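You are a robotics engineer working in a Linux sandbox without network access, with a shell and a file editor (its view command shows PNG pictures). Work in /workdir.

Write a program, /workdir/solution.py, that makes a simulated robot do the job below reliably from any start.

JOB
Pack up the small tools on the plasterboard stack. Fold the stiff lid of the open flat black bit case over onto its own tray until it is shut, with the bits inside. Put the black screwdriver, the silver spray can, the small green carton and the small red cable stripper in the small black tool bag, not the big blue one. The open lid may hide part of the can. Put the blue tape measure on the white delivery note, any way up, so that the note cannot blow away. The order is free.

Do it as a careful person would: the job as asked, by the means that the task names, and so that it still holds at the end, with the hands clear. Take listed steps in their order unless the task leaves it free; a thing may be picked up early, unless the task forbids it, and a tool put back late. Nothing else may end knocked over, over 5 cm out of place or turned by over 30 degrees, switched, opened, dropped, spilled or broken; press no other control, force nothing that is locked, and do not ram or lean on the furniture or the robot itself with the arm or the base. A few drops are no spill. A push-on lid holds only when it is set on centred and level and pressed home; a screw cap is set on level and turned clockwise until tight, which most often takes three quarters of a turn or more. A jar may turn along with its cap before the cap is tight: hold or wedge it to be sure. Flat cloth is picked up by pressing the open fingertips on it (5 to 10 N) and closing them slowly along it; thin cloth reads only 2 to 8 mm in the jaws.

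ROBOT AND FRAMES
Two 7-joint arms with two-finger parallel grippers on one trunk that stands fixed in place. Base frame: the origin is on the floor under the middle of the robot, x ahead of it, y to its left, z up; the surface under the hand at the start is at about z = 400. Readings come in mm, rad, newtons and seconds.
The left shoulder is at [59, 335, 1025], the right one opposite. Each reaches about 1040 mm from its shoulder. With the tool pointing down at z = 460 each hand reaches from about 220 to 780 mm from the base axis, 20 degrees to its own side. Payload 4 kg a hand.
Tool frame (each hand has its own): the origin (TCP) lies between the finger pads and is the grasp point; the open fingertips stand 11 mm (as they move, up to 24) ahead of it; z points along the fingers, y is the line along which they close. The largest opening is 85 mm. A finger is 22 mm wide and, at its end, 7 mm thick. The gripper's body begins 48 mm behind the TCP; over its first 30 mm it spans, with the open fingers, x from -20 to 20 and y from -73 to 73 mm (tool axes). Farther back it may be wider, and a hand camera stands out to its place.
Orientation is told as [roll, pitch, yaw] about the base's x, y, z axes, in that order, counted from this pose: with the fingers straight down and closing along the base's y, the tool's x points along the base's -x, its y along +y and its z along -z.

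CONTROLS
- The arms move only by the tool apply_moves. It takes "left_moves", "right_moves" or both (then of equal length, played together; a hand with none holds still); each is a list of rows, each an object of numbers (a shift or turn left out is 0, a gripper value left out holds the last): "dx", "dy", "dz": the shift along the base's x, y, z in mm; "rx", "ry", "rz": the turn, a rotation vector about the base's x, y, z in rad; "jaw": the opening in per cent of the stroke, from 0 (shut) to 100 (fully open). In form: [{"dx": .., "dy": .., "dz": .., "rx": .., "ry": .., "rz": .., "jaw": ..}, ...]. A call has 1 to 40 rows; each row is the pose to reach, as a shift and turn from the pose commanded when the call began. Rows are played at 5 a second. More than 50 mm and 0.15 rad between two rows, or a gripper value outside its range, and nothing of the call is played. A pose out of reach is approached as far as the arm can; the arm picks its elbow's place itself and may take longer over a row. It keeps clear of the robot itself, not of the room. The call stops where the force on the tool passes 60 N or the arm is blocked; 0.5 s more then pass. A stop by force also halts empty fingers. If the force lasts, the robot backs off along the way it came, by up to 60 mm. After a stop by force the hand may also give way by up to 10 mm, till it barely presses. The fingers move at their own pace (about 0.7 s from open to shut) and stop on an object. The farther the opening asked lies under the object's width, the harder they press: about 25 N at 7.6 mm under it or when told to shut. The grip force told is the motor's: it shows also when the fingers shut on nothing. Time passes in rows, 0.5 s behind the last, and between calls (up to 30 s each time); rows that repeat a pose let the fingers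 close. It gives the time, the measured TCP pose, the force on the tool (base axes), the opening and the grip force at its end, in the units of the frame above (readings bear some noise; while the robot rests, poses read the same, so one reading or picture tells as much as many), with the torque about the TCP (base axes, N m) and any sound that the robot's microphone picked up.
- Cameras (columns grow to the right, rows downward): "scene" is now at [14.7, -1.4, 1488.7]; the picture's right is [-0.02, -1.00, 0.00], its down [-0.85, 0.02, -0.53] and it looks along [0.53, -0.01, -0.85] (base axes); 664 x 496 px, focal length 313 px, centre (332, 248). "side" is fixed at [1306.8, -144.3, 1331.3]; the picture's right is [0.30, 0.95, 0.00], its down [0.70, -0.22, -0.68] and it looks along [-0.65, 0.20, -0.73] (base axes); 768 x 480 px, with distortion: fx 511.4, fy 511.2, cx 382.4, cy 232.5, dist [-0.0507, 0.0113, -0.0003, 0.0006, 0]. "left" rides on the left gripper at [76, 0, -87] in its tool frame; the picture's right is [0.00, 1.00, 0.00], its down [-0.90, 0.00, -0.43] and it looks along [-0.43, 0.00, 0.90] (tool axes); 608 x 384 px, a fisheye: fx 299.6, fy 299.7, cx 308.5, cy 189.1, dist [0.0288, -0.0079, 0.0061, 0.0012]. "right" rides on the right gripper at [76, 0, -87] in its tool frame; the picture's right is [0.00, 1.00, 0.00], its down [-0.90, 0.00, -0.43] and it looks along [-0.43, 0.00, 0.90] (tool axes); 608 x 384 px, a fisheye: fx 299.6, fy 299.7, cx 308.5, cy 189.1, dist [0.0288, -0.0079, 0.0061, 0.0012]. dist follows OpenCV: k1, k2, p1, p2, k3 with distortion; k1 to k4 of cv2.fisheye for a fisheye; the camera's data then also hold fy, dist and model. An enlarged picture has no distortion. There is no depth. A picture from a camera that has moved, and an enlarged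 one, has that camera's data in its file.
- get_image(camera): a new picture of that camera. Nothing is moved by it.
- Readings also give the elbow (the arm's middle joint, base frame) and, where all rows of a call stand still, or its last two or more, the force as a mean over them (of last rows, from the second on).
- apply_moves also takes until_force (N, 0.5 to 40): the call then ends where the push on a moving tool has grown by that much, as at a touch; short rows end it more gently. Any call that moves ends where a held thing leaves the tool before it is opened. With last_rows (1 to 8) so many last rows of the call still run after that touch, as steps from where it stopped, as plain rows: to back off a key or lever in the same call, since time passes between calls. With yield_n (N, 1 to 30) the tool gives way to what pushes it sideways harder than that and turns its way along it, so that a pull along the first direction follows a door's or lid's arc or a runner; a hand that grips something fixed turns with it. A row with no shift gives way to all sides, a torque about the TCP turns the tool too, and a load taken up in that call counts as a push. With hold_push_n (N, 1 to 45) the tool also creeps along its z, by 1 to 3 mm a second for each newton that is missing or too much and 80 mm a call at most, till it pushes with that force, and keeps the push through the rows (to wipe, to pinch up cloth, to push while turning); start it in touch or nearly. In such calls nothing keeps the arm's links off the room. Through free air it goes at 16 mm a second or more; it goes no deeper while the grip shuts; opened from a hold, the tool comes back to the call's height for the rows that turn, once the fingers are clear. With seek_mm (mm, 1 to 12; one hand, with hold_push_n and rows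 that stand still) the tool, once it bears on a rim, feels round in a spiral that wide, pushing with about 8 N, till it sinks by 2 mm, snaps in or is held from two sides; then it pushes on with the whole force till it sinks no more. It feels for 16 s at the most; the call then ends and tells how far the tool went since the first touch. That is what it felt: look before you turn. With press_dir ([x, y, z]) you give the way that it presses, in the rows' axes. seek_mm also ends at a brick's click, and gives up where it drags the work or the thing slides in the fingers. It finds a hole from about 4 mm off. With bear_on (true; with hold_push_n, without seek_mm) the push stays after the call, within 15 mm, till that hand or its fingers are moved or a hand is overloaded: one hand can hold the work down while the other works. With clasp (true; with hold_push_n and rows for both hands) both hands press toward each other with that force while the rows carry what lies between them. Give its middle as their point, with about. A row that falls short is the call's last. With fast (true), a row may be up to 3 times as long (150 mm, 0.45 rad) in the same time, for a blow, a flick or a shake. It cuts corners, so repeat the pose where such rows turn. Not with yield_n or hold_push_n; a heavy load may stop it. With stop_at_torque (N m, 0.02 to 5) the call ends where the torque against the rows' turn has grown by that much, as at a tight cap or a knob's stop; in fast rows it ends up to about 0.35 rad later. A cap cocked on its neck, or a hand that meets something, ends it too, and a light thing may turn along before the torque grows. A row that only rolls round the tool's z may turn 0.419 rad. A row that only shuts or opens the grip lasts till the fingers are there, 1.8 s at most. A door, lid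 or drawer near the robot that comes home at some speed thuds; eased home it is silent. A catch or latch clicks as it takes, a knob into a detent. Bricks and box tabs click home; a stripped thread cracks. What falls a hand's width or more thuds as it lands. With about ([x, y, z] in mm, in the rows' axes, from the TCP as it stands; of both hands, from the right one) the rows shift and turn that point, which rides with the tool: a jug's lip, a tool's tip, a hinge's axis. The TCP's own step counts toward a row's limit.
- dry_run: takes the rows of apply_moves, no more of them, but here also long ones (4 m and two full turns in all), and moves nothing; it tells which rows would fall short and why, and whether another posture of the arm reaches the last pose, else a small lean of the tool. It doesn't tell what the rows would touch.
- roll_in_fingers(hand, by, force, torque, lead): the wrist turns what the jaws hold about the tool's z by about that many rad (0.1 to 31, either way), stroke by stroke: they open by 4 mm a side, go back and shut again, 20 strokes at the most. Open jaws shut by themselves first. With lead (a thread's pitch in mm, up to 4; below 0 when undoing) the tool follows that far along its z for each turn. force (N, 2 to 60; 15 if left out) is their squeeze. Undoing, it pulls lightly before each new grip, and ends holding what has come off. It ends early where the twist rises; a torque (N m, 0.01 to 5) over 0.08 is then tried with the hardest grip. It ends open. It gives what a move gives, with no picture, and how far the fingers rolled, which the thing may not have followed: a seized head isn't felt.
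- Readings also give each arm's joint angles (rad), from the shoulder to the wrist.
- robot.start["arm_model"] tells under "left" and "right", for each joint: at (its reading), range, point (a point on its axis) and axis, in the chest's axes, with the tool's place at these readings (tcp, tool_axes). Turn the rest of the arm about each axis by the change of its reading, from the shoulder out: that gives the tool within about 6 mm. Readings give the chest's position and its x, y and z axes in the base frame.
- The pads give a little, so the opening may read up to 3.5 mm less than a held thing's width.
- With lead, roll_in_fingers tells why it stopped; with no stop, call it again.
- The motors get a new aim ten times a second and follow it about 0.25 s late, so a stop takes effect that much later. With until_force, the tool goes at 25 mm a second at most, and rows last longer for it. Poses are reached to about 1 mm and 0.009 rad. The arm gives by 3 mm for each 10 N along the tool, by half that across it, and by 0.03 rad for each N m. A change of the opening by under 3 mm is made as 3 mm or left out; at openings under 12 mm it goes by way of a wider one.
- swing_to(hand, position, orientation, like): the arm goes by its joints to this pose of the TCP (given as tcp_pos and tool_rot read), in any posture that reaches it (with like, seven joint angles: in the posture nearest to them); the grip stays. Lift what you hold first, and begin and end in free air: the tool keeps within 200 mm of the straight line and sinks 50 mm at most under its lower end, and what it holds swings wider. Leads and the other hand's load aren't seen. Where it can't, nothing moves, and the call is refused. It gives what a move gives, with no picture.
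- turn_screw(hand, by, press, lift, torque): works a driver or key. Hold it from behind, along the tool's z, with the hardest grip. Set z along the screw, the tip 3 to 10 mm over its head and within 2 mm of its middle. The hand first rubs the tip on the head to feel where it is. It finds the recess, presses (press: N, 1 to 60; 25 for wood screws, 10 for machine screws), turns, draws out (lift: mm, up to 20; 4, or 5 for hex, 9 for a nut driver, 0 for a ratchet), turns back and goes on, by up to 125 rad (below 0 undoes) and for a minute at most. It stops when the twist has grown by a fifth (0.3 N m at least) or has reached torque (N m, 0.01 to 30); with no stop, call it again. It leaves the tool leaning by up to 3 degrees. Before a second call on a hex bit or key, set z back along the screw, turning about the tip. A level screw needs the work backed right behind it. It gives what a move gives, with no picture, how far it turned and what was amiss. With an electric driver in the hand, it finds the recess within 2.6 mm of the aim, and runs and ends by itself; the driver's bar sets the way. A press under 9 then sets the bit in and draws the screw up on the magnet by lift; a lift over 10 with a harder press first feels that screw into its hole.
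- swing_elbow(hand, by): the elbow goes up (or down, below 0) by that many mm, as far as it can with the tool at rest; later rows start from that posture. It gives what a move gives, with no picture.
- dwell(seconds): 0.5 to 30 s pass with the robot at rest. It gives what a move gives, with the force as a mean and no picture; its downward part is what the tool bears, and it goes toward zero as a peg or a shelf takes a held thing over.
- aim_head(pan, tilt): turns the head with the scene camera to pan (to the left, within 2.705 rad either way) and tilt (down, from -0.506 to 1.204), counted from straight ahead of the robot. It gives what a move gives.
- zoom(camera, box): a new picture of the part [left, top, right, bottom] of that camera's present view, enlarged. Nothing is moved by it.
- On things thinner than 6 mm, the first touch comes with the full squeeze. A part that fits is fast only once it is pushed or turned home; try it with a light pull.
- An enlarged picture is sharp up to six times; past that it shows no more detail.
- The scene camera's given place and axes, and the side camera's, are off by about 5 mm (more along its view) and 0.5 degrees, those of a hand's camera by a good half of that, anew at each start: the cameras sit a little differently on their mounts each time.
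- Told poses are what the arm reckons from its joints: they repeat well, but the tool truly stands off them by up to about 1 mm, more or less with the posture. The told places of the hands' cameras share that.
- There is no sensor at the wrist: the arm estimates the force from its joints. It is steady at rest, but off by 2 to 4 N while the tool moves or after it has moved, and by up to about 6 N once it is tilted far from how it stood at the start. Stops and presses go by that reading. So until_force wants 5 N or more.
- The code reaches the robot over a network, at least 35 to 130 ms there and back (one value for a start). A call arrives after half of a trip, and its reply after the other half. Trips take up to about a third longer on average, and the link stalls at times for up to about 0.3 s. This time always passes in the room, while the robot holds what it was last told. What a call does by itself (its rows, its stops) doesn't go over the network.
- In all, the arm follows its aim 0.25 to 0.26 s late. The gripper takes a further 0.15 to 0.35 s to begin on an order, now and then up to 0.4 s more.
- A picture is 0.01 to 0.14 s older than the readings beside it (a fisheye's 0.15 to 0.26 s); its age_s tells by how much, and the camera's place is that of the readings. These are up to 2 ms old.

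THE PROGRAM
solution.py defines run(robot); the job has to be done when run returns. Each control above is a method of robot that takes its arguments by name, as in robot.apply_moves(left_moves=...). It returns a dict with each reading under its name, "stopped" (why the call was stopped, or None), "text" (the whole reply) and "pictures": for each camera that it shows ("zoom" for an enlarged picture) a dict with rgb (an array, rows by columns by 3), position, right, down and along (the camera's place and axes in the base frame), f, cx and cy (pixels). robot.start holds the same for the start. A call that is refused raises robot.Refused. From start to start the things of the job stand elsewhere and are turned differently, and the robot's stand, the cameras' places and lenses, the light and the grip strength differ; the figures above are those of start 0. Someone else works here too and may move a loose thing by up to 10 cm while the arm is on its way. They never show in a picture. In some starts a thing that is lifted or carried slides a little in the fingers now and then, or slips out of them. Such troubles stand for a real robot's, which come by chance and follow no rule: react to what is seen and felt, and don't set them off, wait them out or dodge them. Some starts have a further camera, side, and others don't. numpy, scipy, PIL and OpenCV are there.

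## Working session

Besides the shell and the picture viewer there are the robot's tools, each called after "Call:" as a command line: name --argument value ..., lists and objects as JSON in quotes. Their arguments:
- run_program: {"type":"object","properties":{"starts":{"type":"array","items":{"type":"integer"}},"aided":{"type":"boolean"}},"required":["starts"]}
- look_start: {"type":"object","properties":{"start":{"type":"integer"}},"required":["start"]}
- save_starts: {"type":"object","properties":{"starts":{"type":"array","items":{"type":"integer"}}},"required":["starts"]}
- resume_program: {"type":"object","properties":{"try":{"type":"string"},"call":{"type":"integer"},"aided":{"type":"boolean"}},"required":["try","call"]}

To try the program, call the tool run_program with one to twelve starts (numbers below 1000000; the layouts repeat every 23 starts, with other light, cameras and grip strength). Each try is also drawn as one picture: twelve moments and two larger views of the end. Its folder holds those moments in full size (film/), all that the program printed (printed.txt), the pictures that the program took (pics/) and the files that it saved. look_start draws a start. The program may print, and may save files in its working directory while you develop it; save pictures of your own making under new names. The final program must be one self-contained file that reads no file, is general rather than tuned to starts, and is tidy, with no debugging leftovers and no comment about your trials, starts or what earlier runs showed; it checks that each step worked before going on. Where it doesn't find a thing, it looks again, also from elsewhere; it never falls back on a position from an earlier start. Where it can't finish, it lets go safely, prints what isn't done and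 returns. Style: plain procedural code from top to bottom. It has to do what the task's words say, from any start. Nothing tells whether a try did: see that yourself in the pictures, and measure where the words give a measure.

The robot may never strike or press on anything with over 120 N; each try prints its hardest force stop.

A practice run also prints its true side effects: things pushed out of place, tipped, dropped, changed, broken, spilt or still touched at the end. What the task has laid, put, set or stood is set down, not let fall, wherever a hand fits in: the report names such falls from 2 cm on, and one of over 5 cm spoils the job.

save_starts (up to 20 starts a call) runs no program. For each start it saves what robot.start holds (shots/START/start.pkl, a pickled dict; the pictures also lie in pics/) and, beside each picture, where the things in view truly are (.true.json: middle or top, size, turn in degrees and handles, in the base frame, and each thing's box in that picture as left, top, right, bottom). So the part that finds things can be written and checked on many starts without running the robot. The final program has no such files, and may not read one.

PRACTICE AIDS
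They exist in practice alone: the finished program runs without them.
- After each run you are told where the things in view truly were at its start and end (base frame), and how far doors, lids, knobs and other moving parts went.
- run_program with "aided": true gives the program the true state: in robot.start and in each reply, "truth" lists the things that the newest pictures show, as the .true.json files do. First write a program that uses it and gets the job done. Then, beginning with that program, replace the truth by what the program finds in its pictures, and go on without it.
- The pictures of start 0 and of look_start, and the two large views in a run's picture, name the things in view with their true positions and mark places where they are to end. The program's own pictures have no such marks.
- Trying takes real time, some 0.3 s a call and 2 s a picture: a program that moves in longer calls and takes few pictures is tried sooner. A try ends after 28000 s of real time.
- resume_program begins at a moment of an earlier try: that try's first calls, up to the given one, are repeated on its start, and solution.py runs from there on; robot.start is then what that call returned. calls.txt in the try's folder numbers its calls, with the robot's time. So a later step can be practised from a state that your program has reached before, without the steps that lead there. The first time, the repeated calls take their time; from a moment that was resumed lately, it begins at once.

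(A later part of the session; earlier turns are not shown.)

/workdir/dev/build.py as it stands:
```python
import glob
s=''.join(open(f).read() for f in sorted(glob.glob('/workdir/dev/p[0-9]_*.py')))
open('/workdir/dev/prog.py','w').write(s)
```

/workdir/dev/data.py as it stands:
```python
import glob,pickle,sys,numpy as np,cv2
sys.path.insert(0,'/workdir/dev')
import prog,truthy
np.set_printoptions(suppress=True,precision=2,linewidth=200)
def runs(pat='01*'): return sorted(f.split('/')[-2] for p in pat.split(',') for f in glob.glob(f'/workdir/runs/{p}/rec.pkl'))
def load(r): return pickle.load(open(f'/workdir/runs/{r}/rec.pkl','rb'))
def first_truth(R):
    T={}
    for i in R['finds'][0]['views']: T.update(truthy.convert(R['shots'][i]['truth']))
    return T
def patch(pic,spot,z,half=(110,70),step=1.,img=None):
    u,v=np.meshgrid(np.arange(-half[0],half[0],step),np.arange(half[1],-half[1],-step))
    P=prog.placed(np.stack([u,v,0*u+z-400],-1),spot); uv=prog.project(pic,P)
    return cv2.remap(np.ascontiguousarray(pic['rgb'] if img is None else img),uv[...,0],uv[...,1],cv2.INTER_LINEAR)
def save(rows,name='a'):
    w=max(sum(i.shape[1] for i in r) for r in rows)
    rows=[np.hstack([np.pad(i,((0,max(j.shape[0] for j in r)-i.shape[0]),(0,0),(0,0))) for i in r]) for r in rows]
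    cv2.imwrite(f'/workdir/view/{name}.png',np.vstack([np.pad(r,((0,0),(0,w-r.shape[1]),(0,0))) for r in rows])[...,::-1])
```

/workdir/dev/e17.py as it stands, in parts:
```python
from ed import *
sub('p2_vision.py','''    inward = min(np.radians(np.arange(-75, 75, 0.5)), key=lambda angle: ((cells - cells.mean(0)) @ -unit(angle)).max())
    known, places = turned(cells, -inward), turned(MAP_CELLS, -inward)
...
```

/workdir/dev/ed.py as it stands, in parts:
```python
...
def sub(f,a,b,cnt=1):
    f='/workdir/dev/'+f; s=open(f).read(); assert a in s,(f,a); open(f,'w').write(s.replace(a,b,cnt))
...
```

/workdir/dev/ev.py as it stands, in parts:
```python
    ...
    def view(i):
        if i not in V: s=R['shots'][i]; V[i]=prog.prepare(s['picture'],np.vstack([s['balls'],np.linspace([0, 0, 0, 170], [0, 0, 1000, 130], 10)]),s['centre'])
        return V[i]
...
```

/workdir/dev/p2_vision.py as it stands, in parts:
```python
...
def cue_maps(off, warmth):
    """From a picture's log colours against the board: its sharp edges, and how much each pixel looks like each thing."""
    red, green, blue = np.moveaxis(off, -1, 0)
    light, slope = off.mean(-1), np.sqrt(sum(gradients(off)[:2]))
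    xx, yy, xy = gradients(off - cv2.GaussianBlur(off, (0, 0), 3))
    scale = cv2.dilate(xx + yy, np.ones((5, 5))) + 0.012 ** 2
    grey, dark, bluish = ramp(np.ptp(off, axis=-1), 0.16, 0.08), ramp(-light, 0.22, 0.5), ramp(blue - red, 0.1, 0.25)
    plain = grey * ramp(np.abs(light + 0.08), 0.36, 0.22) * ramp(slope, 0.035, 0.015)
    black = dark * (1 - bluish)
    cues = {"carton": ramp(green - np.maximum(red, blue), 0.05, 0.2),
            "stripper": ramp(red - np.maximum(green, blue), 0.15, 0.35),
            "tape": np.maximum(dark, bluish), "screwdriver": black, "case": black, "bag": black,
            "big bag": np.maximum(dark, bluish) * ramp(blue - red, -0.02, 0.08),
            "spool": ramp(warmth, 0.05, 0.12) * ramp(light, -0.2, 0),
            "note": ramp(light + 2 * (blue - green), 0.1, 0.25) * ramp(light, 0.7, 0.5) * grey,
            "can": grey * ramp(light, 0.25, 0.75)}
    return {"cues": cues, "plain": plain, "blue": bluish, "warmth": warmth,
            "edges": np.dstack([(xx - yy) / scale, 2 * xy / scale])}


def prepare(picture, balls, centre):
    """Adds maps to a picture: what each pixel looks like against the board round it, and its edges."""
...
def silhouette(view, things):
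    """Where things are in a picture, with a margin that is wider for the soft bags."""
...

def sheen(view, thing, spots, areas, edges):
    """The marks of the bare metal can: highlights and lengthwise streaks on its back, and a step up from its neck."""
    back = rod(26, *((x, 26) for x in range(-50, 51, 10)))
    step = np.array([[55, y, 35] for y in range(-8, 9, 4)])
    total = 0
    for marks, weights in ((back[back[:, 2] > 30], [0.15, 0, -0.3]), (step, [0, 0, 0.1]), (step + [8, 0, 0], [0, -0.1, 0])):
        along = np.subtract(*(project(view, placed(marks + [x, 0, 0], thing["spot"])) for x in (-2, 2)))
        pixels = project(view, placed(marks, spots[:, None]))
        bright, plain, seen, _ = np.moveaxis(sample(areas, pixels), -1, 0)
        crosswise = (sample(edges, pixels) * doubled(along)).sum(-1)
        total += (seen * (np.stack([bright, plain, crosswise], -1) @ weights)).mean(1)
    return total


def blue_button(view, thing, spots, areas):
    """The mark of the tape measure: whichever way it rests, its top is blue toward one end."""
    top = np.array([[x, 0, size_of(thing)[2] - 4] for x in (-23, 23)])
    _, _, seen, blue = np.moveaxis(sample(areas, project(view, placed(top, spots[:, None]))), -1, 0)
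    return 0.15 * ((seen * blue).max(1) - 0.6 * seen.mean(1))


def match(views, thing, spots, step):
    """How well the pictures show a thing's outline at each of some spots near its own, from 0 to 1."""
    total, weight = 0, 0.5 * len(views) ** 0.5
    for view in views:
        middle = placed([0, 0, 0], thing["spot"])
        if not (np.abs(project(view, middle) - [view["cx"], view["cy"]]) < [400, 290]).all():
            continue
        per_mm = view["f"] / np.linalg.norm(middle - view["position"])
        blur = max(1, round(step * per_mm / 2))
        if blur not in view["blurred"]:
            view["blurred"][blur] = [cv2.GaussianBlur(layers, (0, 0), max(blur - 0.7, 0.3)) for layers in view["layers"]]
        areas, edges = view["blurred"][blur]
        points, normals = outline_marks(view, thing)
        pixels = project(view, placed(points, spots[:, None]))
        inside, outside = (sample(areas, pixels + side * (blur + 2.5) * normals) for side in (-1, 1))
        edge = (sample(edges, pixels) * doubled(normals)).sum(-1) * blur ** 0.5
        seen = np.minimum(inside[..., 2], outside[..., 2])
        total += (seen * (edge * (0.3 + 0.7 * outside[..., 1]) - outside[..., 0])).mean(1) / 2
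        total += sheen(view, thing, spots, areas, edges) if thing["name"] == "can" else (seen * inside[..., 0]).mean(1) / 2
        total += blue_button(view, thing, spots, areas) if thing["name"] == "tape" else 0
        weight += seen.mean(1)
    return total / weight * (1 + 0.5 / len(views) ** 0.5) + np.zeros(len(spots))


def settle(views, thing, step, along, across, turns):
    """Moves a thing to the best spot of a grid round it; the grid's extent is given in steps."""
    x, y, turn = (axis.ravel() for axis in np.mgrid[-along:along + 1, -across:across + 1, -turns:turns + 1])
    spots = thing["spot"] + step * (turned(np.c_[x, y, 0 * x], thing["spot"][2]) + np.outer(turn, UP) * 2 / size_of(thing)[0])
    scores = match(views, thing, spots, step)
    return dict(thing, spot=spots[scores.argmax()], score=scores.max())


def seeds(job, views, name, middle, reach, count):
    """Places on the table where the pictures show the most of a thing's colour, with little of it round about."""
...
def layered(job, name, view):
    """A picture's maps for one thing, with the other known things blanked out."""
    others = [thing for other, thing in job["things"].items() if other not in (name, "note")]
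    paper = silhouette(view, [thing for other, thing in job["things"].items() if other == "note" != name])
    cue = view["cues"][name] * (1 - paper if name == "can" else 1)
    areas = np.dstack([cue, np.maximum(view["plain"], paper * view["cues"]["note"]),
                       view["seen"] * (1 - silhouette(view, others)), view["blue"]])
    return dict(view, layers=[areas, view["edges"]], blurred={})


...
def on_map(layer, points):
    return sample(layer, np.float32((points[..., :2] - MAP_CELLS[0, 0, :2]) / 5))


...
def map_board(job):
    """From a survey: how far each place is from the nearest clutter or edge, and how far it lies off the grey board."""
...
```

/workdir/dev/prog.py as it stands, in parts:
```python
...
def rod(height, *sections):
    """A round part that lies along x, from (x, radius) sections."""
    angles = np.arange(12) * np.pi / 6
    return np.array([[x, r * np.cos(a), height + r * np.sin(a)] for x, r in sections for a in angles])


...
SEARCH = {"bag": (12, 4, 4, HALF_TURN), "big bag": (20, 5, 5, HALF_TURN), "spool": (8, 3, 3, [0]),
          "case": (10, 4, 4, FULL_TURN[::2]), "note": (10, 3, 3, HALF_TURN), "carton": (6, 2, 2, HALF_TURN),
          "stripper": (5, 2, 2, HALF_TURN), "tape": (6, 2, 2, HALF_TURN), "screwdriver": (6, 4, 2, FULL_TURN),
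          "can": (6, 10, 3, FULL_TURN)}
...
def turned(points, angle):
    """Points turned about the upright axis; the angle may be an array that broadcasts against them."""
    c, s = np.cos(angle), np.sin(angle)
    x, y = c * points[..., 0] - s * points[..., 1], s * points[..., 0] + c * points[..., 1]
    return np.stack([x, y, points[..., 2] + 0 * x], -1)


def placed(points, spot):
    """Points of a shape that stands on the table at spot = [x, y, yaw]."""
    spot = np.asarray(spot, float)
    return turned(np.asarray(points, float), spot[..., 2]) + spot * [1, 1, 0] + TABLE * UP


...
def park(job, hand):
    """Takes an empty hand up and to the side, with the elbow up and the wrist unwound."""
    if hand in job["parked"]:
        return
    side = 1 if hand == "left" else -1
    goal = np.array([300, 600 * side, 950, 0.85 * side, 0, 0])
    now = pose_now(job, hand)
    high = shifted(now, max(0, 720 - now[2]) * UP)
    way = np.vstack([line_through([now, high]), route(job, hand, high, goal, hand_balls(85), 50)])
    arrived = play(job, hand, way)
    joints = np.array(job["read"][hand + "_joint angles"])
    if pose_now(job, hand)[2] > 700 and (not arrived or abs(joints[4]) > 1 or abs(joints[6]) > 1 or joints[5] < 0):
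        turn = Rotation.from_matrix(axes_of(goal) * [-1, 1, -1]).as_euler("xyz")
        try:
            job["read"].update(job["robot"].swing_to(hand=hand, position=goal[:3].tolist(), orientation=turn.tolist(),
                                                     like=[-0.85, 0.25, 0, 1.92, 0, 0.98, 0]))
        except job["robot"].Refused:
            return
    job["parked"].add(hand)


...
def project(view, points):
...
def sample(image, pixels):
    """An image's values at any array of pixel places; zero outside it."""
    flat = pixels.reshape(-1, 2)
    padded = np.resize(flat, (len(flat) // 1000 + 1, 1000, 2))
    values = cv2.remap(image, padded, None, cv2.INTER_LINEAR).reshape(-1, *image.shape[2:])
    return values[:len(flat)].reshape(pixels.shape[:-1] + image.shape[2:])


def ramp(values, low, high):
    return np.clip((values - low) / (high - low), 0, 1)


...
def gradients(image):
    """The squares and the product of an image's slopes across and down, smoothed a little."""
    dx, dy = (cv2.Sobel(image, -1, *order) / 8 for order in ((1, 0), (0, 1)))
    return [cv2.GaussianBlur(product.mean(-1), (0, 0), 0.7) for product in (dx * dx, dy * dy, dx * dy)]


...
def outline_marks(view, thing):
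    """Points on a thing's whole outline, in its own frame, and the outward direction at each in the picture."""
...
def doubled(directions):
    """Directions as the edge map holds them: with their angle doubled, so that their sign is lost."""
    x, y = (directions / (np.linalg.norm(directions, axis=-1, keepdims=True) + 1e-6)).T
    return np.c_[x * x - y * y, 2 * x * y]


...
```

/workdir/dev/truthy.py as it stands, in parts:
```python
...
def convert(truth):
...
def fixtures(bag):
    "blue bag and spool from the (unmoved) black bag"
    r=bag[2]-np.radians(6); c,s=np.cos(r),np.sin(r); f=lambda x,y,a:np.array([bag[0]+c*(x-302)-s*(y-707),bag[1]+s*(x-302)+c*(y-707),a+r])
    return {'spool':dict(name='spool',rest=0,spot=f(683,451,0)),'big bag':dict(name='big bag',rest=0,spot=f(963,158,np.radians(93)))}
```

View /workdir/view/sheet.png

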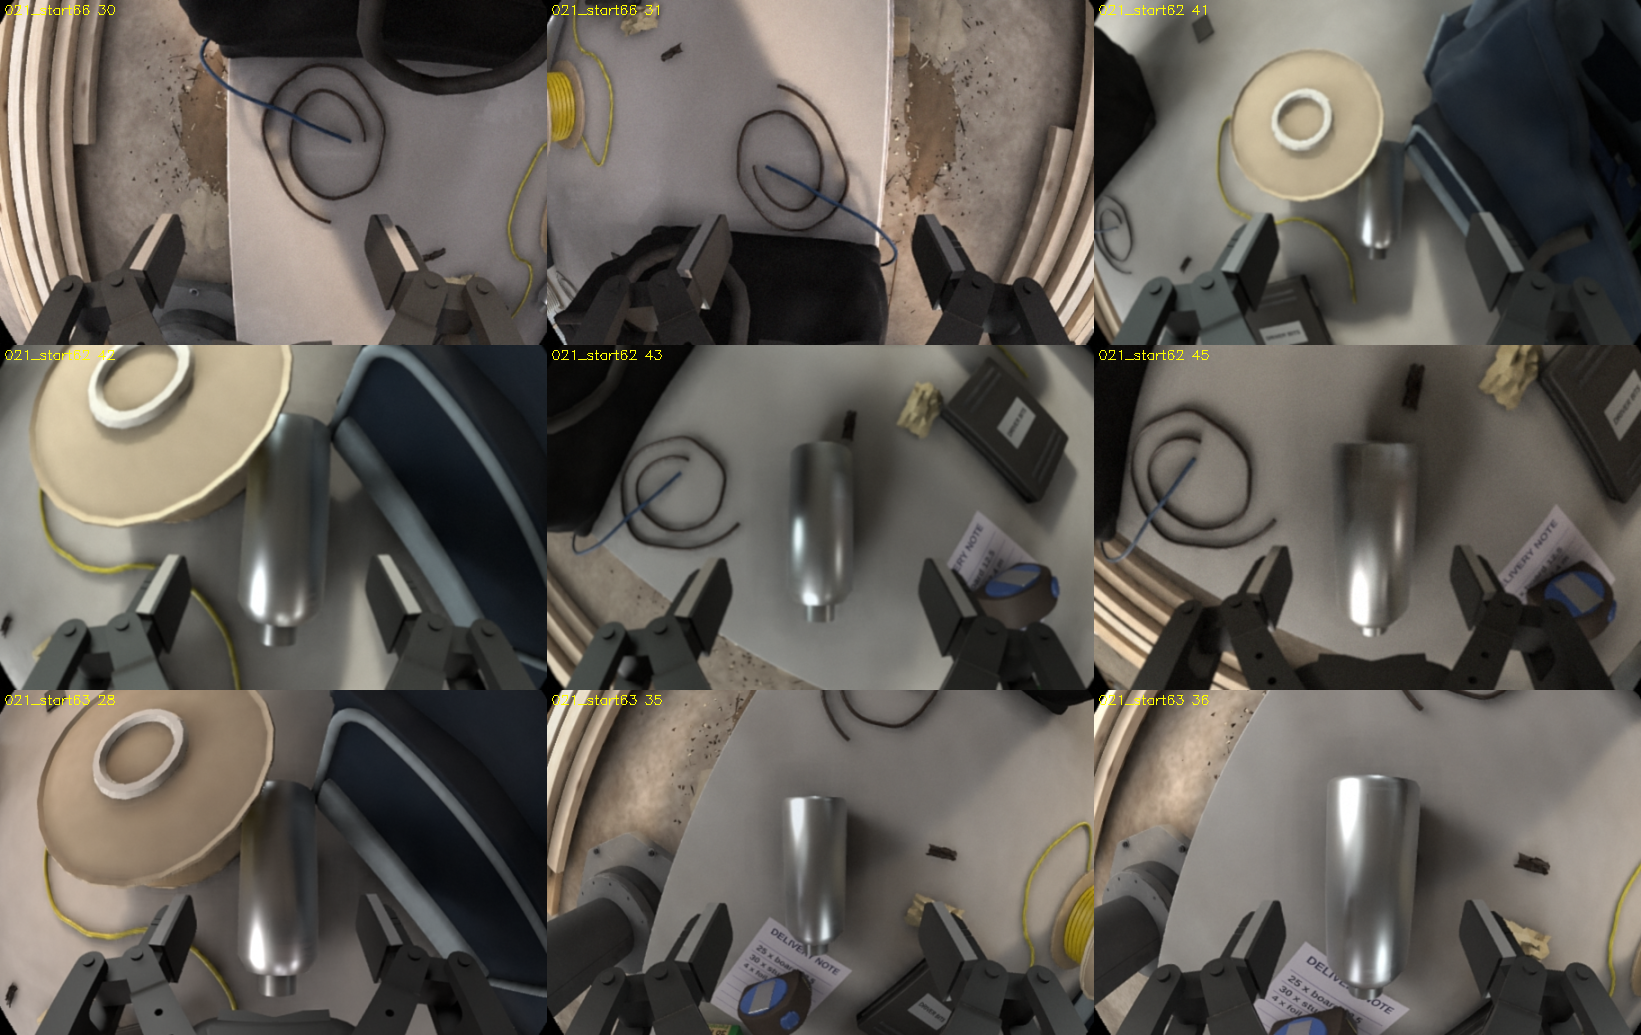

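```bash
cd /workdir/dev; cat > k13.py <<'EOF'
"can candidates (true / flipped / false) in all recordings -> /tmp/cand.pkl"
from data import *
import multiprocessing as mp,os
cv2.setNumThreads(1)
exec(os.environ.get('X',''),vars(prog))
def sets(R):
    T=first_truth(R); fix=truthy.fixtures(T['bag']['spot']); seen=set(); n=[0,0]
    for f in R['finds']:
        ids=tuple(i for i in f['views'] if R['shots'][i]['picture'].get('model')=='fisheye')
        if f['name']!='can' or ids in seen or len(ids) in(0,2,3,4,5): continue
        k=len(ids)==1; n[k]+=1
        if n[k]>(3,7)[k]: continue
        seen.add(ids); t={}
        for i in ids: t.update(truthy.convert(R['shots'][i]['truth']))
        if 'can' in t and t['can']['raw'].get('foot_top_z',[400])[0]>412: del t['can']
        things={k:v for k,v in f['things'].items() if k!='can'}; things.update(fix)
        yield ids,t.get('can'),things,f['near']
def views_of(R,ids): return [prog.prepare(R['shots'][i]['picture'],R['shots'][i]['balls'],R['shots'][i]['centre']) for i in ids]
def refine(V,t):
    for fine in (6,3,1.5,1): t=prog.settle(V,t,fine,2,2,2)
    return t
def one(r):
    R=load(r); out=[]; job=dict(centre=R['shots'][0]['centre'],unconfirmed=[])
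    for ids,true,things,near in sets(R):
        job['things']=things; V=views_of(R,ids)
        if len(ids)>1: job['views']=V; prog.map_board(job)
        V=[prog.layered(job,'can',v) for v in V]; C=[]
        if true:
            for lab,turn in ((1,0),(2,np.pi)):
                t=dict(name='can',rest=0,spot=true['spot']+[0,0,turn])
                for fine in (2,1): t=prog.settle(V,t,fine,2,2,2)
                C.append((lab,t))
        mid,reach,count=(job['centre'],750,9) if len(ids)>1 else (prog.placed([0,0,0],(near or true)['spot']),220,4)
        step,al,ac,turns=prog.SEARCH['can']
        for k,cell in enumerate(prog.seeds(job,V,'can',mid,reach,count)):
            T=[prog.settle(V,dict(name='can',rest=0,spot=cell*[1,1,0]+yaw*prog.UP),step,al,ac,0) for yaw in turns]
            if true and np.linalg.norm(cell[:2]-true['spot'][:2])<75: C.append((9,dict(k=k)))
            for t in sorted(T,key=lambda t:-t['score'])[:2]:
                t=refine(V,t)
                if (not true or np.linalg.norm(t['spot'][:2]-true['spot'][:2])>45) and prog.on_map(job['off board'],t['spot'])<50: C.append((0,t))
        out.append(dict(r=r,ids=ids,true=true,things=things,C=C))
    return out
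if __name__=='__main__':
    with mp.Pool(2) as p: O=sum(p.map(one,runs('013*,014*,015*,019*,02*'),1),[])
    pickle.dump(O,open(sys.argv[1],'wb'))
    for k in (6,1):
        o=[x for x in O if len(x['ids'])==k]
        t=[t['score'] for x in o for l,t in x['C'] if l==1]; f=[max([t['score'] for l,t in x['C'] if l==0],default=0) for x in o]
        rank=[min([t['k'] for l,t in x['C'] if l==9],default=20) for x in o if x['true']]
        print(k,len(o),'true',np.percentile(t,[0,2,10,50])*100,'false',np.percentile(f,[50,90,98,100])*100,'seed rank',np.bincount(rank))
EOF
time python3 k13.py /tmp/cand.pkl
```

```text
6 93 true [ 5.97  7.68 12.86 16.39] false [ 0.    8.31 12.97 14.79] seed rank [74  8  0  1  2  1  0  0  0  0  0  0  0  0  0  0  0  0  0  0  7]
1 220 true [ 0.    1.44 14.54 20.61] false [ 0.   10.26 15.28 19.97] seed rank [196   6   1   0   0   0   0   0   0   0   0   0   0   0   0   0   0   0   0   0  17]
real	2m44.218s
user	5m8.092s
sys	0m2.560s
```

```bash
cd /workdir/dev; cat > k14.py <<'EOF'
"features of can candidates -> /tmp/feat.pkl"
from data import *
from prog import *
import multiprocessing as mp,os
from k13 import views_of
cv2.setNumThreads(1)
cm=prog.cue_maps
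def cm2(off,warmth):
    m=cm(off,warmth); light=off.mean(-1); L={}
    for k in (15,31):
        top=cv2.morphologyEx(light,cv2.MORPH_TOPHAT,np.ones((k,k)))
        L[f'top{k}']=ramp(top,0.25,0.9)*ramp(light,-0.1,0.3)
        L[f'topg{k}']=L[f'top{k}']*ramp(np.ptp(off,axis=-1),0.3,0.12)
    L['colour']=ramp(np.ptp(off,axis=-1),0.12,0.3); L['dark']=ramp(-light,0.1,0.45); L['black']=ramp(-light,0.7,1.1)
    L['cue']=m['cues']['can']; L['plain']=m['plain']; L['light']=np.clip(light,-1,1)
    xx,yy,xy=gradients(off); L['slope']=ramp(np.sqrt(xx+yy),0.01,0.08)
    s=xx+yy+0.02**2; m['flow']=np.dstack([(xx-yy)/s,2*xy/s]); m['L']=L
    return m
prog.cue_maps=cm2
def feats(V,t):
    F={}; weight=0.5*len(V)**0.5; sp=t['spot']
    def add(k,x): F[k]=F.get(k,0)+x
    for v in V:
        middle=placed([0,0,0],sp)
        if not (np.abs(project(v,middle)-[v['cx'],v['cy']])<[400,290]).all(): continue
        areas,edges=v['layers']; S=np.ascontiguousarray(areas[...,2])
        pts,nrm=outline_marks(v,t); px=project(v,placed(pts,sp))
        ins,out=(sample(areas,px+s*3.5*nrm) for s in(-1,1)); seen=np.minimum(ins[:,2],out[:,2]); e=(sample(edges,px)*doubled(nrm)).sum(-1)
        weight+=seen.mean()
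        add('edge',(seen*e).mean()); add('edgeplain',(seen*e*out[:,1]).mean()); add('outplain',(seen*out[:,1]).mean())
        for k in('cue','top15','top31','topg31'): add('out_'+k,(seen*sample(v['L'][k],px+3.5*nrm)).mean())
        base,neck=pts[:,0]<-66,pts[:,0]>42; cam=turned(v['position']-middle,-sp[2]); side=pts[:,1]*cam[2]-(pts[:,2]-26)*cam[1]>0
        m=lambda k:(seen*e)[k].mean() if k.any() else 0
        add('base',m(base)); add('neck',m(neck)); a,b=m(side&~base&~neck),m(~side&~base&~neck); add('sides',a+b); add('minside',min(a,b))
        back=rod(26,*((x,26) for x in range(-60,41,10))); back=back[back[:,2]>30]
        sh=rod(26,(30,26),(38,26),(45,23),(50,19)); sh=sh[sh[:,2]>30]
        fine=np.array([[x,26*np.cos(a),26+26*np.sin(a)] for x in range(-60,51,10) for a in np.radians(np.arange(20,161,14))])
        step=np.array([[55,y,35] for y in range(-8,9,4)])
        for nm,M in (('back',back),('sh',sh),('fine',fine),('step',step),('stub',step+[8,0,0])):
            p=project(v,placed(M,sp)); s=sample(S,p); al=doubled(np.subtract(*(project(v,placed(M+[x,0,0],sp)) for x in(-2,2))))
            add(nm+'_cross',(s*(sample(edges,p)*al).sum(-1)).mean()); add(nm+'_flow',(s*(sample(v['flow'],p)*al).sum(-1)).mean())
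            for k,l in v['L'].items():
                x=s*sample(l,p); add(f'{nm}_{k}',x.mean())
                if nm in('sh','fine','back') and k[:3] in('top','cue'): add(f'{nm}_{k}_max',x.max())
            if nm=='fine':
                x=(s*sample(v['L']['light'],p)).reshape(12,-1); add('across',x.mean(0).std()); add('ringstd',x.std(1).mean()); add('alongd',np.abs(np.diff(x,axis=0)).mean())
    return {k:x/weight*(1+0.5/len(V)**0.5) for k,x in F.items()}
def one(a):
    r,sets=a; R=load(r); out=[]
    for x in sets:
        V=[prog.layered(dict(things=x['things']),'can',v) for v in views_of(R,x['ids'])]
        out.append(dict(r=r,ids=x['ids'],C=[(l,t,feats(V,t)) for l,t in x['C'] if l<9]))
    return out
if __name__=='__main__':
    O=sum((pickle.load(open(f,'rb')) for f in sys.argv[1:]),[]); rs=sorted({x['r'] for x in O})
    with mp.Pool(2) as p: O=sum(p.map(one,[(r,[x for x in O if x['r']==r]) for r in rs],1),[])
    pickle.dump(O,open('/tmp/feat.pkl','wb'))
    for x in O:
        for l,t,f in x['C']:
            if l==1 and t['score']<0.1: print(x['r'],x['ids'][0],len(x['ids']),round(t['score'],2),t['spot'],end=' | ')
EOF
time python3 k14.py /tmp/cand.pkl
```

```text
019_start37 31 1 0.07 [ 273.31 -106.91   -1.06] | 019_start37 32 1 0.04 [ 277.97 -108.78   -1.  ] | 020_start48 0 6 0.07 [706.57 340.86  -2.23] | 020_start48 20 6 0.06 [705.93 340.08  -2.24] | 020_start56 31 1 0.09 [511.07 145.49  -3.4 ] | 021_start48 0 6 0.08 [703.04 336.    -2.29] | 021_start48 20 6 0.08 [707.84 342.4   -2.23] | 021_start63 36 1 0.08 [585.45  83.81   1.42] | 021_start66 30 1 0.1 [ 843.16 -152.84   -3.03] | 021_start66 31 1 0.04 [ 840.2  -153.37   -3.07] | 021_start66 32 1 0.0 [ 848.12 -152.24   -3.07] | 021_start66 33 1 0.0 [ 848.12 -152.24   -3.07] | 021_start66 34 1 0.0 [ 848.12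 -152.24   -3.07] | 021_start66 35 1 0.0 [ 848.12 -152.24   -3.07] | 021_start66 36 1 0.0 [ 848.12 -152.24   -3.07] | 
real	1m27.035s
user	2m41.268s
sys	0m9.741s
```

```bash
cd /workdir/dev; cat > k15.py <<'EOF'
from data import *
from scipy.optimize import minimize
O=pickle.load(open('/tmp/feat.pkl','rb'))
skip=lambda x:(x['r']=='021_start66' and len(x['ids'])==1)
keys=sorted(max((f for x in O for _,_,f in x['C']),key=len)); vec=lambda f:[f.get(k,0) for k in keys]
P=[(x,t,vec(f)) for x in O for l,t,f in x['C'] if l==1 and not skip(x)]; Fl=np.array([vec(f) for x in O for l,t,f in x['C'] if l==2 and not skip(x)])
N=[(x,t,vec(f)) for x in O for l,t,f in x['C'] if l==0]
Xp,Xn=np.array([p[2] for p in P]),np.array([p[2] for p in N]); sd=np.vstack([Xp,Xn]).std(0)+1e-6; print(Xp.shape,Xn.shape)
wp=np.array([3. if len(p[0]['ids'])>1 else 1 for p in P])
def fit(ix):
    A,B,C=Xp[:,ix]/sd[ix],Xn[:,ix]/sd[ix],(Xp-Fl)[:,ix]/sd[ix]
    def L(w):
        a,b,c=np.maximum(0,2-A@w)*wp,np.maximum(0,B@w-0.6),np.maximum(0,0.3-C@w)
        return (a*a/wp).sum()+(b*b).sum()+.5*(c*c).sum()+20*w@w, -2*a@A+2*b@B-c@C+40*w
    r=minimize(L,np.zeros(len(ix)),jac=True,method='L-BFGS-B'); return r.fun,r.x/sd[ix]
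def show(ix,w):
    a,b=Xp[:,ix]@w,Xn[:,ix]@w; print('   true',np.sort(a)[:6],np.median(a).round(2),'false',np.sort(b)[::-1][:6],'flips',((Xp-Fl)[:,ix]@w<0).sum())
ix=[keys.index(k) for k in sys.argv[1].split(',') if k]; pool=[i for i,k in enumerate(keys) if not any(s in k for s in sys.argv[3:])]
for n in range(int(sys.argv[2])):
    R=sorted((fit(ix+[i])[0],i) for i in pool if i not in ix); ix.append(R[0][1]); f,w=fit(ix)
    print(round(f,1),[(keys[i],round(g,1)) for g,i in R[:4]]); show(ix,w)
f,w=fit(ix); print(round(f,1),{keys[i]:round(float(x),2) for i,x in zip(ix,w)}); show(ix,w)
for i in np.argsort(Xp[:,ix]@w)[:5]: print(P[i][0]['r'],P[i][0]['ids'],P[i][1]['spot'])
for i in np.argsort(-Xn[:,ix]@w)[:5]: print(N[i][0]['r'],N[i][0]['ids'],N[i][1]['spot'])
EOF
python3 k15.py edge,edgeplain,out_cue,back_cue,back_cross,step_cross,stub_plain 0; python3 k15.py edge 9
```

```text
(306, 94) (225, 94)
71.0 {'edge': 2.45, 'edgeplain': 3.46, 'out_cue': -5.45, 'back_cue': -3.16, 'back_cross': -4.15, 'step_cross': 1.12, 'stub_plain': 2.57}
   true [0.38 0.41 0.67 0.94 1.05 1.09] 2.33 false [2.38 2.25 2.18 2.13 1.96 1.94] flips 14
019_start37 (32,) [ 277.97 -108.78   -1.  ]
021_start63 (36,) [585.45  83.81   1.42]
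019_start37 (31,) [ 273.31 -106.91   -1.06]
013_start13 (34,) [623.07 111.95  -1.6 ]
019_start35 (31,) [538.13  42.91  -3.89]
020_start44 (43,) [590.91 350.47   3.95]
020_start44 (35,) [585.07 347.85   3.96]
020_start44 (34,) [590.32 349.56   3.97]
020_start44 (43,) [614.27 440.14   0.77]
020_start44 (43,) [633.98 395.78   0.82]
(306, 94) (225, 94)
53.0 [('stub_slope', np.float64(53.0)), ('step_slope', np.float64(57.6)), ('sh_topg15_max', np.float64(65.3)), ('sh_slope', np.float64(65.5))]
   true [0.84 0.93 1.12 1.14 1.28 1.28] 2.24 false [2.04 2.   1.81 1.62 1.59 1.53] flips 17
38.7 [('sh_topg15_max', np.float64(38.7)), ('sh_top15_max', np.float64(39.1)), ('fine_topg15_max', np.float64(39.6)), ('sh_topg31_max', np.float64(39.7))]
   true [0.8  1.02 1.08 1.1  1.21 1.23] 2.14 false [1.64 1.62 1.54 1.51 1.49 1.4 ] flips 11
29.7 [('out_top31', np.float64(29.7)), ('out_topg31', np.float64(30.1)), ('outplain', np.float64(30.3)), ('edgeplain', np.float64(30.8))]
   true [0.64 0.81 1.1  1.1  1.28 1.28] 2.3 false [1.65 1.31 1.3  1.22 1.22 1.21] flips 8
23.6 [('outplain', np.float64(23.6)), ('sh_cue_max', np.float64(25.5)), ('edgeplain', np.float64(25.5)), ('sh_topg31_max', np.float64(26.6))]
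   true [1.07 1.08 1.16 1.39 1.4  1.4 ] 2.25 false [1.65 1.17 1.14 1.13 1.08 1.08] flips 11
21.2 [('back_light', np.float64(21.2)), ('fine_light', np.float64(21.3)), ('neck', np.float64(21.6)), ('sh_top31_max', np.float64(21.6))]
   true [1.15 1.16 1.16 1.36 1.37 1.41] 2.29 false [1.76 1.22 1.19 1.13 1.1  1.07] flips 12
19.2 [('base', np.float64(19.2)), ('sh_cue_max', np.float64(19.2)), ('sh_topg31_max', np.float64(19.6)), ('edgeplain', np.float64(19.6))]
   true [1.15 1.17 1.4  1.49 1.51 1.55] 2.33 false [1.74 1.37 1.32 1.15 1.1  1.07] flips 11
17.2 [('sh_topg31_max', np.float64(17.2)), ('sh_top31_max', np.float64(17.2)), ('neck', np.float64(17.3)), ('sh_cue_max', np.float64(17.5))]
   true [1.18 1.33 1.36 1.54 1.54 1.54] 2.33 false [1.62 1.32 1.21 1.12 1.09 1.08] flips 10
15.1 [('neck', np.float64(15.1)), ('edgeplain', np.float64(15.6)), ('stub_flow', np.float64(15.8)), ('sh_colour', np.float64(15.9))]
   true [1.24 1.25 1.27 1.43 1.54 1.54] 2.4 false [1.56 1.33 1.18 1.11 1.09 1.  ] flips 9
13.7 [('sh_colour', np.float64(13.7)), ('edgeplain', np.float64(13.9)), ('sh_black', np.float64(14.0)), ('step_colour', np.float64(14.3))]
   true [1.28 1.29 1.31 1.5  1.54 1.55] 2.47 false [1.44 1.13 1.1  1.05 1.02 1.  ] flips 8
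13.7 {'edge': 2.21, 'stub_slope': 0.71, 'sh_topg15_max': 0.35, 'out_top31': -2.08, 'outplain': 0.8, 'back_light': -0.73, 'base': 1.4, 'sh_topg31_max': 0.36, 'neck': 1.26, 'sh_colour': -1.33}
   true [1.28 1.29 1.31 1.5  1.54 1.55] 2.47 false [1.44 1.13 1.1  1.05 1.02 1.  ] flips 8
020_start56 (31,) [511.07 145.49  -3.4 ]
021_start63 (36,) [585.45  83.81   1.42]
019_start37 (31,) [ 273.31 -106.91   -1.06]
020_start54 (39,) [ 831.74 -205.65   -3.01]
020_start54 (41,) [ 459.98 -278.59   -0.78]
013_start13 (32,) [626.76 181.98   1.5 ]
013_start13 (34,) [625.13 174.49   1.53]
013_start22 (27,) [593.95 231.87   1.24]
015_start27 (35,) [ 758.2  -179.68    0.48]
021_start48 (29,) [661.62 304.47   1.43]
```

```bash
cd /workdir/dev; sed -i 's/^skip=/for x in O:\n    for _,_,f in x["C"]:\n        if f: f["gen"]=(.3*f["edge"]+.7*f["edgeplain"]-f["out_topg31"])\/2\nskip=/' k15.py; python3 k15.py gen 6 top15 topg15 cue _top31 | cut -c1-250
```

```text
(306, 95) (225, 95)
46.6 [('stub_slope', np.float64(46.6)), ('sh_slope', np.float64(46.9)), ('sh_topg31_max', np.float64(49.3)), ('step_slope', np.float64(50.4))]
   true [0.77 0.86 1.18 1.28 1.36 1.41] 2.42 false [2.03 1.64 1.43 1.38 1.36 1.35] flips 14
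28.5 [('sh_topg31_max', np.float64(28.5)), ('sh_slope', np.float64(30.6)), ('sh_flow', np.float64(32.5)), ('fine_topg31_max', np.float64(32.8))]
   true [0.85 1.08 1.25 1.32 1.32 1.34] 2.35 false [1.45 1.27 1.24 1.24 1.22 1.21] flips 13
24.8 [('base', np.float64(24.8)), ('neck', np.float64(25.4)), ('edge', np.float64(25.5)), ('fine_light', np.float64(25.9))]
   true [0.87 1.21 1.37 1.38 1.39 1.45] 2.35 false [1.39 1.31 1.3  1.21 1.18 1.05] flips 10
21.0 [('neck', np.float64(21.0)), ('step_slope', np.float64(21.8)), ('fine_light', np.float64(22.4)), ('stub_flow', np.float64(22.5))]
   true [0.98 1.22 1.29 1.3  1.34 1.48] 2.46 false [1.38 1.19 1.17 1.16 1.14 1.1 ] flips 8
19.3 [('step_slope', np.float64(19.3)), ('outplain', np.float64(19.4)), ('sh_colour', np.float64(19.5)), ('fine_light', np.float64(19.6))]
   true [0.9  1.08 1.17 1.26 1.35 1.49] 2.47 false [1.33 1.19 1.13 1.08 1.07 1.07] flips 5
17.6 [('outplain', np.float64(17.6)), ('sh_colour', np.float64(17.6)), ('fine_light', np.float64(17.8)), ('back_light', np.float64(17.9))]
   true [1.17 1.21 1.22 1.28 1.41 1.58] 2.41 false [1.39 1.2  1.13 1.11 1.11 1.09] flips 6
17.6 {'gen': 5.79, 'stub_slope': 0.58, 'sh_topg31_max': 0.55, 'base': 1.51, 'neck': 1.24, 'step_slope': 0.3, 'outplain': 0.46}
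   true [1.17 1.21 1.22 1.28 1.41 1.58] 2.41 false [1.39 1.2  1.13 1.11 1.11 1.09] flips 6
021_start63 (36,) [585.45  83.81   1.42]
020_start56 (31,) [511.07 145.49  -3.4 ]
019_start37 (31,) [ 273.31 -106.91   -1.06]
020_start54 (39,) [ 831.74 -205.65   -3.01]
020_start49 (30,) [597.   118.    -1.54]
013_start13 (32,) [626.76 181.98   1.5 ]
021_start48 (29,) [661.62 304.47   1.43]
021_start66 (33,) [590.   321.84   1.02]
021_start48 (28,) [671.62 308.32   1.29]
021_start63 (0, 1, 2, 3, 4, 5) [934.91 601.81   3.99]
```

```bash
cd /workdir/dev; cat ed.py; cat > e18.py <<'EOF'
from ed import *
f='p2_vision.py'
sub(f,'''    black = dark * (1 - bluish)
''','''    black, glint = dark * (1 - bluish), cv2.morphologyEx(light, cv2.MORPH_TOPHAT, np.ones((31, 31)))
''')
sub(f,'''            "can": grey * ramp(light, 0.25, 0.75)}
    return {"cues": cues, "plain": plain, "blue": bluish, "warmth": warmth,
''','''            "can": ramp(glint, 0.25, 0.9) * ramp(light, -0.1, 0.3) * ramp(np.ptp(off, axis=-1), 0.3, 0.12)}
    return {"cues": cues, "plain": plain, "blue": bluish, "relief": ramp(slope, 0.01, 0.08), "warmth": warmth,
''')
s=open(f).read(); a=s.index('def sheen('); b=s.index('def blue_button(')
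s=s[:a]+'''def can_marks(view, spots, areas, points, edge):
    """The marks of the bare metal can: a glint on its shoulder, a neck that stands out, and an edge at either end."""
    shoulder = rod(26, (30, 26), (38, 26), (45, 23), (50, 19))
    neck = np.array([[x, y, 35] for x in (55, 61, 65) for y in range(-8, 9, 4)])
    shoulder, neck = (sample(areas, project(view, placed(marks[marks[:, 2] > 30], spots[:, None]))) for marks in (shoulder, neck))
    ends = sum(end / max(end.sum(), 1) for end in (points[:, 0] < -66, points[:, 0] > 42))
    return 0.1 * (shoulder[..., 0] * shoulder[..., 2]).max(1) + 0.15 * (neck[..., 3] * neck[..., 2]).mean(1) + 0.22 * edge @ ends


'''+s[b:]; open(f,'w').write(s)
sub(f,'''        total += sheen(view, thing, spots, areas, edges) if thing["name"] == "can" else (seen * inside[..., 0]).mean(1) / 2
''','''        if thing["name"] == "can":
            total += can_marks(view, spots, areas, points, seen * edge)
        else:
            total += (seen * inside[..., 0]).mean(1) / 2
''')
sub(f,'''view["seen"] * (1 - silhouette(view, others)), view["blue"]])''','''view["seen"] * (1 - silhouette(view, others)), view["relief" if name == "can" else "blue"]])''')
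EOF
python3 e18.py; python3 build.py; time python3 k13.py /tmp/cand2.pkl
```

```text
import re
def sub(f,a,b,cnt=1):
    f='/workdir/dev/'+f; s=open(f).read(); assert a in s,(f,a); open(f,'w').write(s.replace(a,b,cnt))
def func(f,name,new):
    f='/workdir/dev/'+f; s=open(f).read(); m=re.search(r'^def %s\(.*?(?=^\n\n|\Z)'%name,s,re.S|re.M); assert m,name
    open(f,'w').write(s[:m.start()]+new.strip('\n')+'\n'+s[m.end():])
6 93 true [31.55 32.49 34.2  37.31] false [23.77 38.66 40.61 41.52] seed rank [87  6]
1 220 true [ 0.    2.2  33.27 43.  ] false [ 0.   35.78 40.08 42.16] seed rank [175  10   3   0   0   0   0   0   0   0   0   0   0   0   0   0   0   0   0   0  32]
real	2m30.909s
user	4m51.586s
sys	0m1.876s
```

```bash
cd /workdir/dev; sed -i "s/L\['cue'\]=m\['cues'\]\['can'\]/L['cue']=ramp(np.ptp(off,axis=-1),0.16,0.08)*ramp(light,0.25,0.75)/" k14.py; time python3 k14.py /tmp/cand.pkl /tmp/cand2.pkl >/dev/null; python3 k15.py gen 9 top15 topg15 _top31 | cut -c1-250
cat > k16.py <<'EOF'
"crops of the best false can candidates"
from data import *
O=pickle.load(open(sys.argv[1],'rb'))
N=sorted(((max((t for l,t in x['C'] if l==0),key=lambda t:t['score']),x) for x in O if any(l==0 for l,t in x['C'])),key=lambda a:-a[0]['score'])
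A=[];used=[]
for t,x in N:
    if used.count(x['r'])>=1: continue
    used.append(x['r']); R=load(x['r'])
    ps=[R['shots'][i]['picture'] for i in x['ids']]; p=min(ps,key=lambda p:np.linalg.norm(prog.project(p,prog.placed([0,0,26],t['spot']))-[304,150]))
    im=patch(p,t['spot'],426,(110,70),.8); cv2.rectangle(im,(54,55),(222,120),(255,255,0),1); cv2.putText(im,f"{x['r'][-7:]} {x['ids'][0]}/{len(ps)} {t['score']:.2f}",(4,14),0,.5,(255,255,0),1); A.append(im)
    if len(A)==24: break
save([A[i:i+6] for i in range(0,len(A),6)])
EOF
python3 k16.py /tmp/cand2.pkl
```

```text
(612, 95) (644, 95)
116.4 [('sh_slope', np.float64(116.4)), ('sh_cue_max', np.float64(121.9)), ('sh_topg31', np.float64(126.9)), ('sh_topg31_max', np.float64(139.1))]
   true [0.4  0.49 0.58 0.61 0.64 0.67] 2.19 false [2.28 1.73 1.67 1.63 1.61 1.58] flips 11
78.2 [('sh_cue_max', np.float64(78.2)), ('fine_cue_max', np.float64(88.7)), ('fine_flow', np.float64(94.3)), ('back_flow', np.float64(94.9))]
   true [0.97 1.02 1.04 1.07 1.09 1.12] 2.33 false [1.88 1.78 1.76 1.64 1.63 1.63] flips 19
68.7 [('back_flow', np.float64(68.7)), ('fine_flow', np.float64(68.9)), ('back_cross', np.float64(69.8)), ('minside', np.float64(70.5))]
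   true [1.08 1.08 1.09 1.1  1.17 1.23] 2.27 false [1.9  1.6  1.58 1.58 1.5  1.47] flips 20
60.6 [('back_light', np.float64(60.6)), ('fine_light', np.float64(60.8)), ('fine_cue', np.float64(61.0)), ('back_cue', np.float64(61.5))]
   true [1.08 1.08 1.11 1.16 1.19 1.28] 2.29 false [1.93 1.92 1.6  1.48 1.47 1.45] flips 25
53.9 [('sh_dark', np.float64(53.9)), ('back_slope', np.float64(55.7)), ('alongd', np.float64(56.5)), ('sh_colour', np.float64(56.7))]
   true [0.96 0.98 0.99 1.   1.14 1.2 ] 2.37 false [1.87 1.65 1.57 1.46 1.45 1.45] flips 20
50.6 [('minside', np.float64(50.6)), ('stub_slope', np.float64(51.1)), ('back_slope', np.float64(51.1)), ('step_slope', np.float64(51.4))]
   true [0.92 0.94 0.97 1.08 1.12 1.22] 2.39 false [1.68 1.58 1.55 1.43 1.42 1.4 ] flips 21
47.2 [('back_slope', np.float64(47.2)), ('fine_slope', np.float64(47.7)), ('stub_slope', np.float64(48.0)), ('step_slope', np.float64(48.4))]
   true [0.94 1.01 1.04 1.06 1.2  1.26] 2.45 false [1.71 1.56 1.36 1.36 1.28 1.27] flips 19
44.3 [('across', np.float64(44.3)), ('back_cross', np.float64(44.8)), ('fine_flow', np.float64(44.8)), ('outplain', np.float64(45.1))]
   true [0.95 1.   1.07 1.11 1.18 1.33] 2.41 false [1.69 1.57 1.47 1.35 1.3  1.25] flips 18
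40.8 [('sh_colour', np.float64(40.8)), ('edgeplain', np.float64(42.1)), ('fine_colour', np.float64(42.2)), ('sh_cross', np.float64(42.3))]
   true [0.97 1.01 1.08 1.13 1.21 1.31] 2.42 false [1.57 1.41 1.39 1.27 1.26 1.24] flips 14
40.8 {'gen': 7.8, 'sh_slope': 0.72, 'sh_cue_max': 0.46, 'back_flow': -1.63, 'back_light': -1.49, 'sh_dark': -1.25, 'minside': 1.41, 'back_slope': -1.29, 'across': 2.32, 'sh_colour': -1.62}
   true [0.97 1.01 1.08 1.13 1.21 1.31] 2.42 false [1.57 1.41 1.39 1.27 1.26 1.24] flips 14
020_start56 (31,) [511.07 145.49  -3.4 ]
021_start63 (35,) [586.76  80.4    1.28]
019_start37 (32,) [ 277.97 -108.78   -1.  ]
020_start56 (31,) [513.72 147.84  -3.44]
019_start37 (32,) [ 270.86 -116.42   -1.06]
021_start48 (28,) [671.62 308.32   1.29]
020_start44 (43,) [614.27 440.14   0.77]
015_start27 (35,) [ 758.2  -179.68    0.48]
021_start67 (0, 1, 2, 3, 4, 5) [841.03 -42.95   3.99]
013_start22 (27,) [593.95 231.87   1.24]
real	3m32.748s
user	6m40.929s
sys	0m16.431s
```

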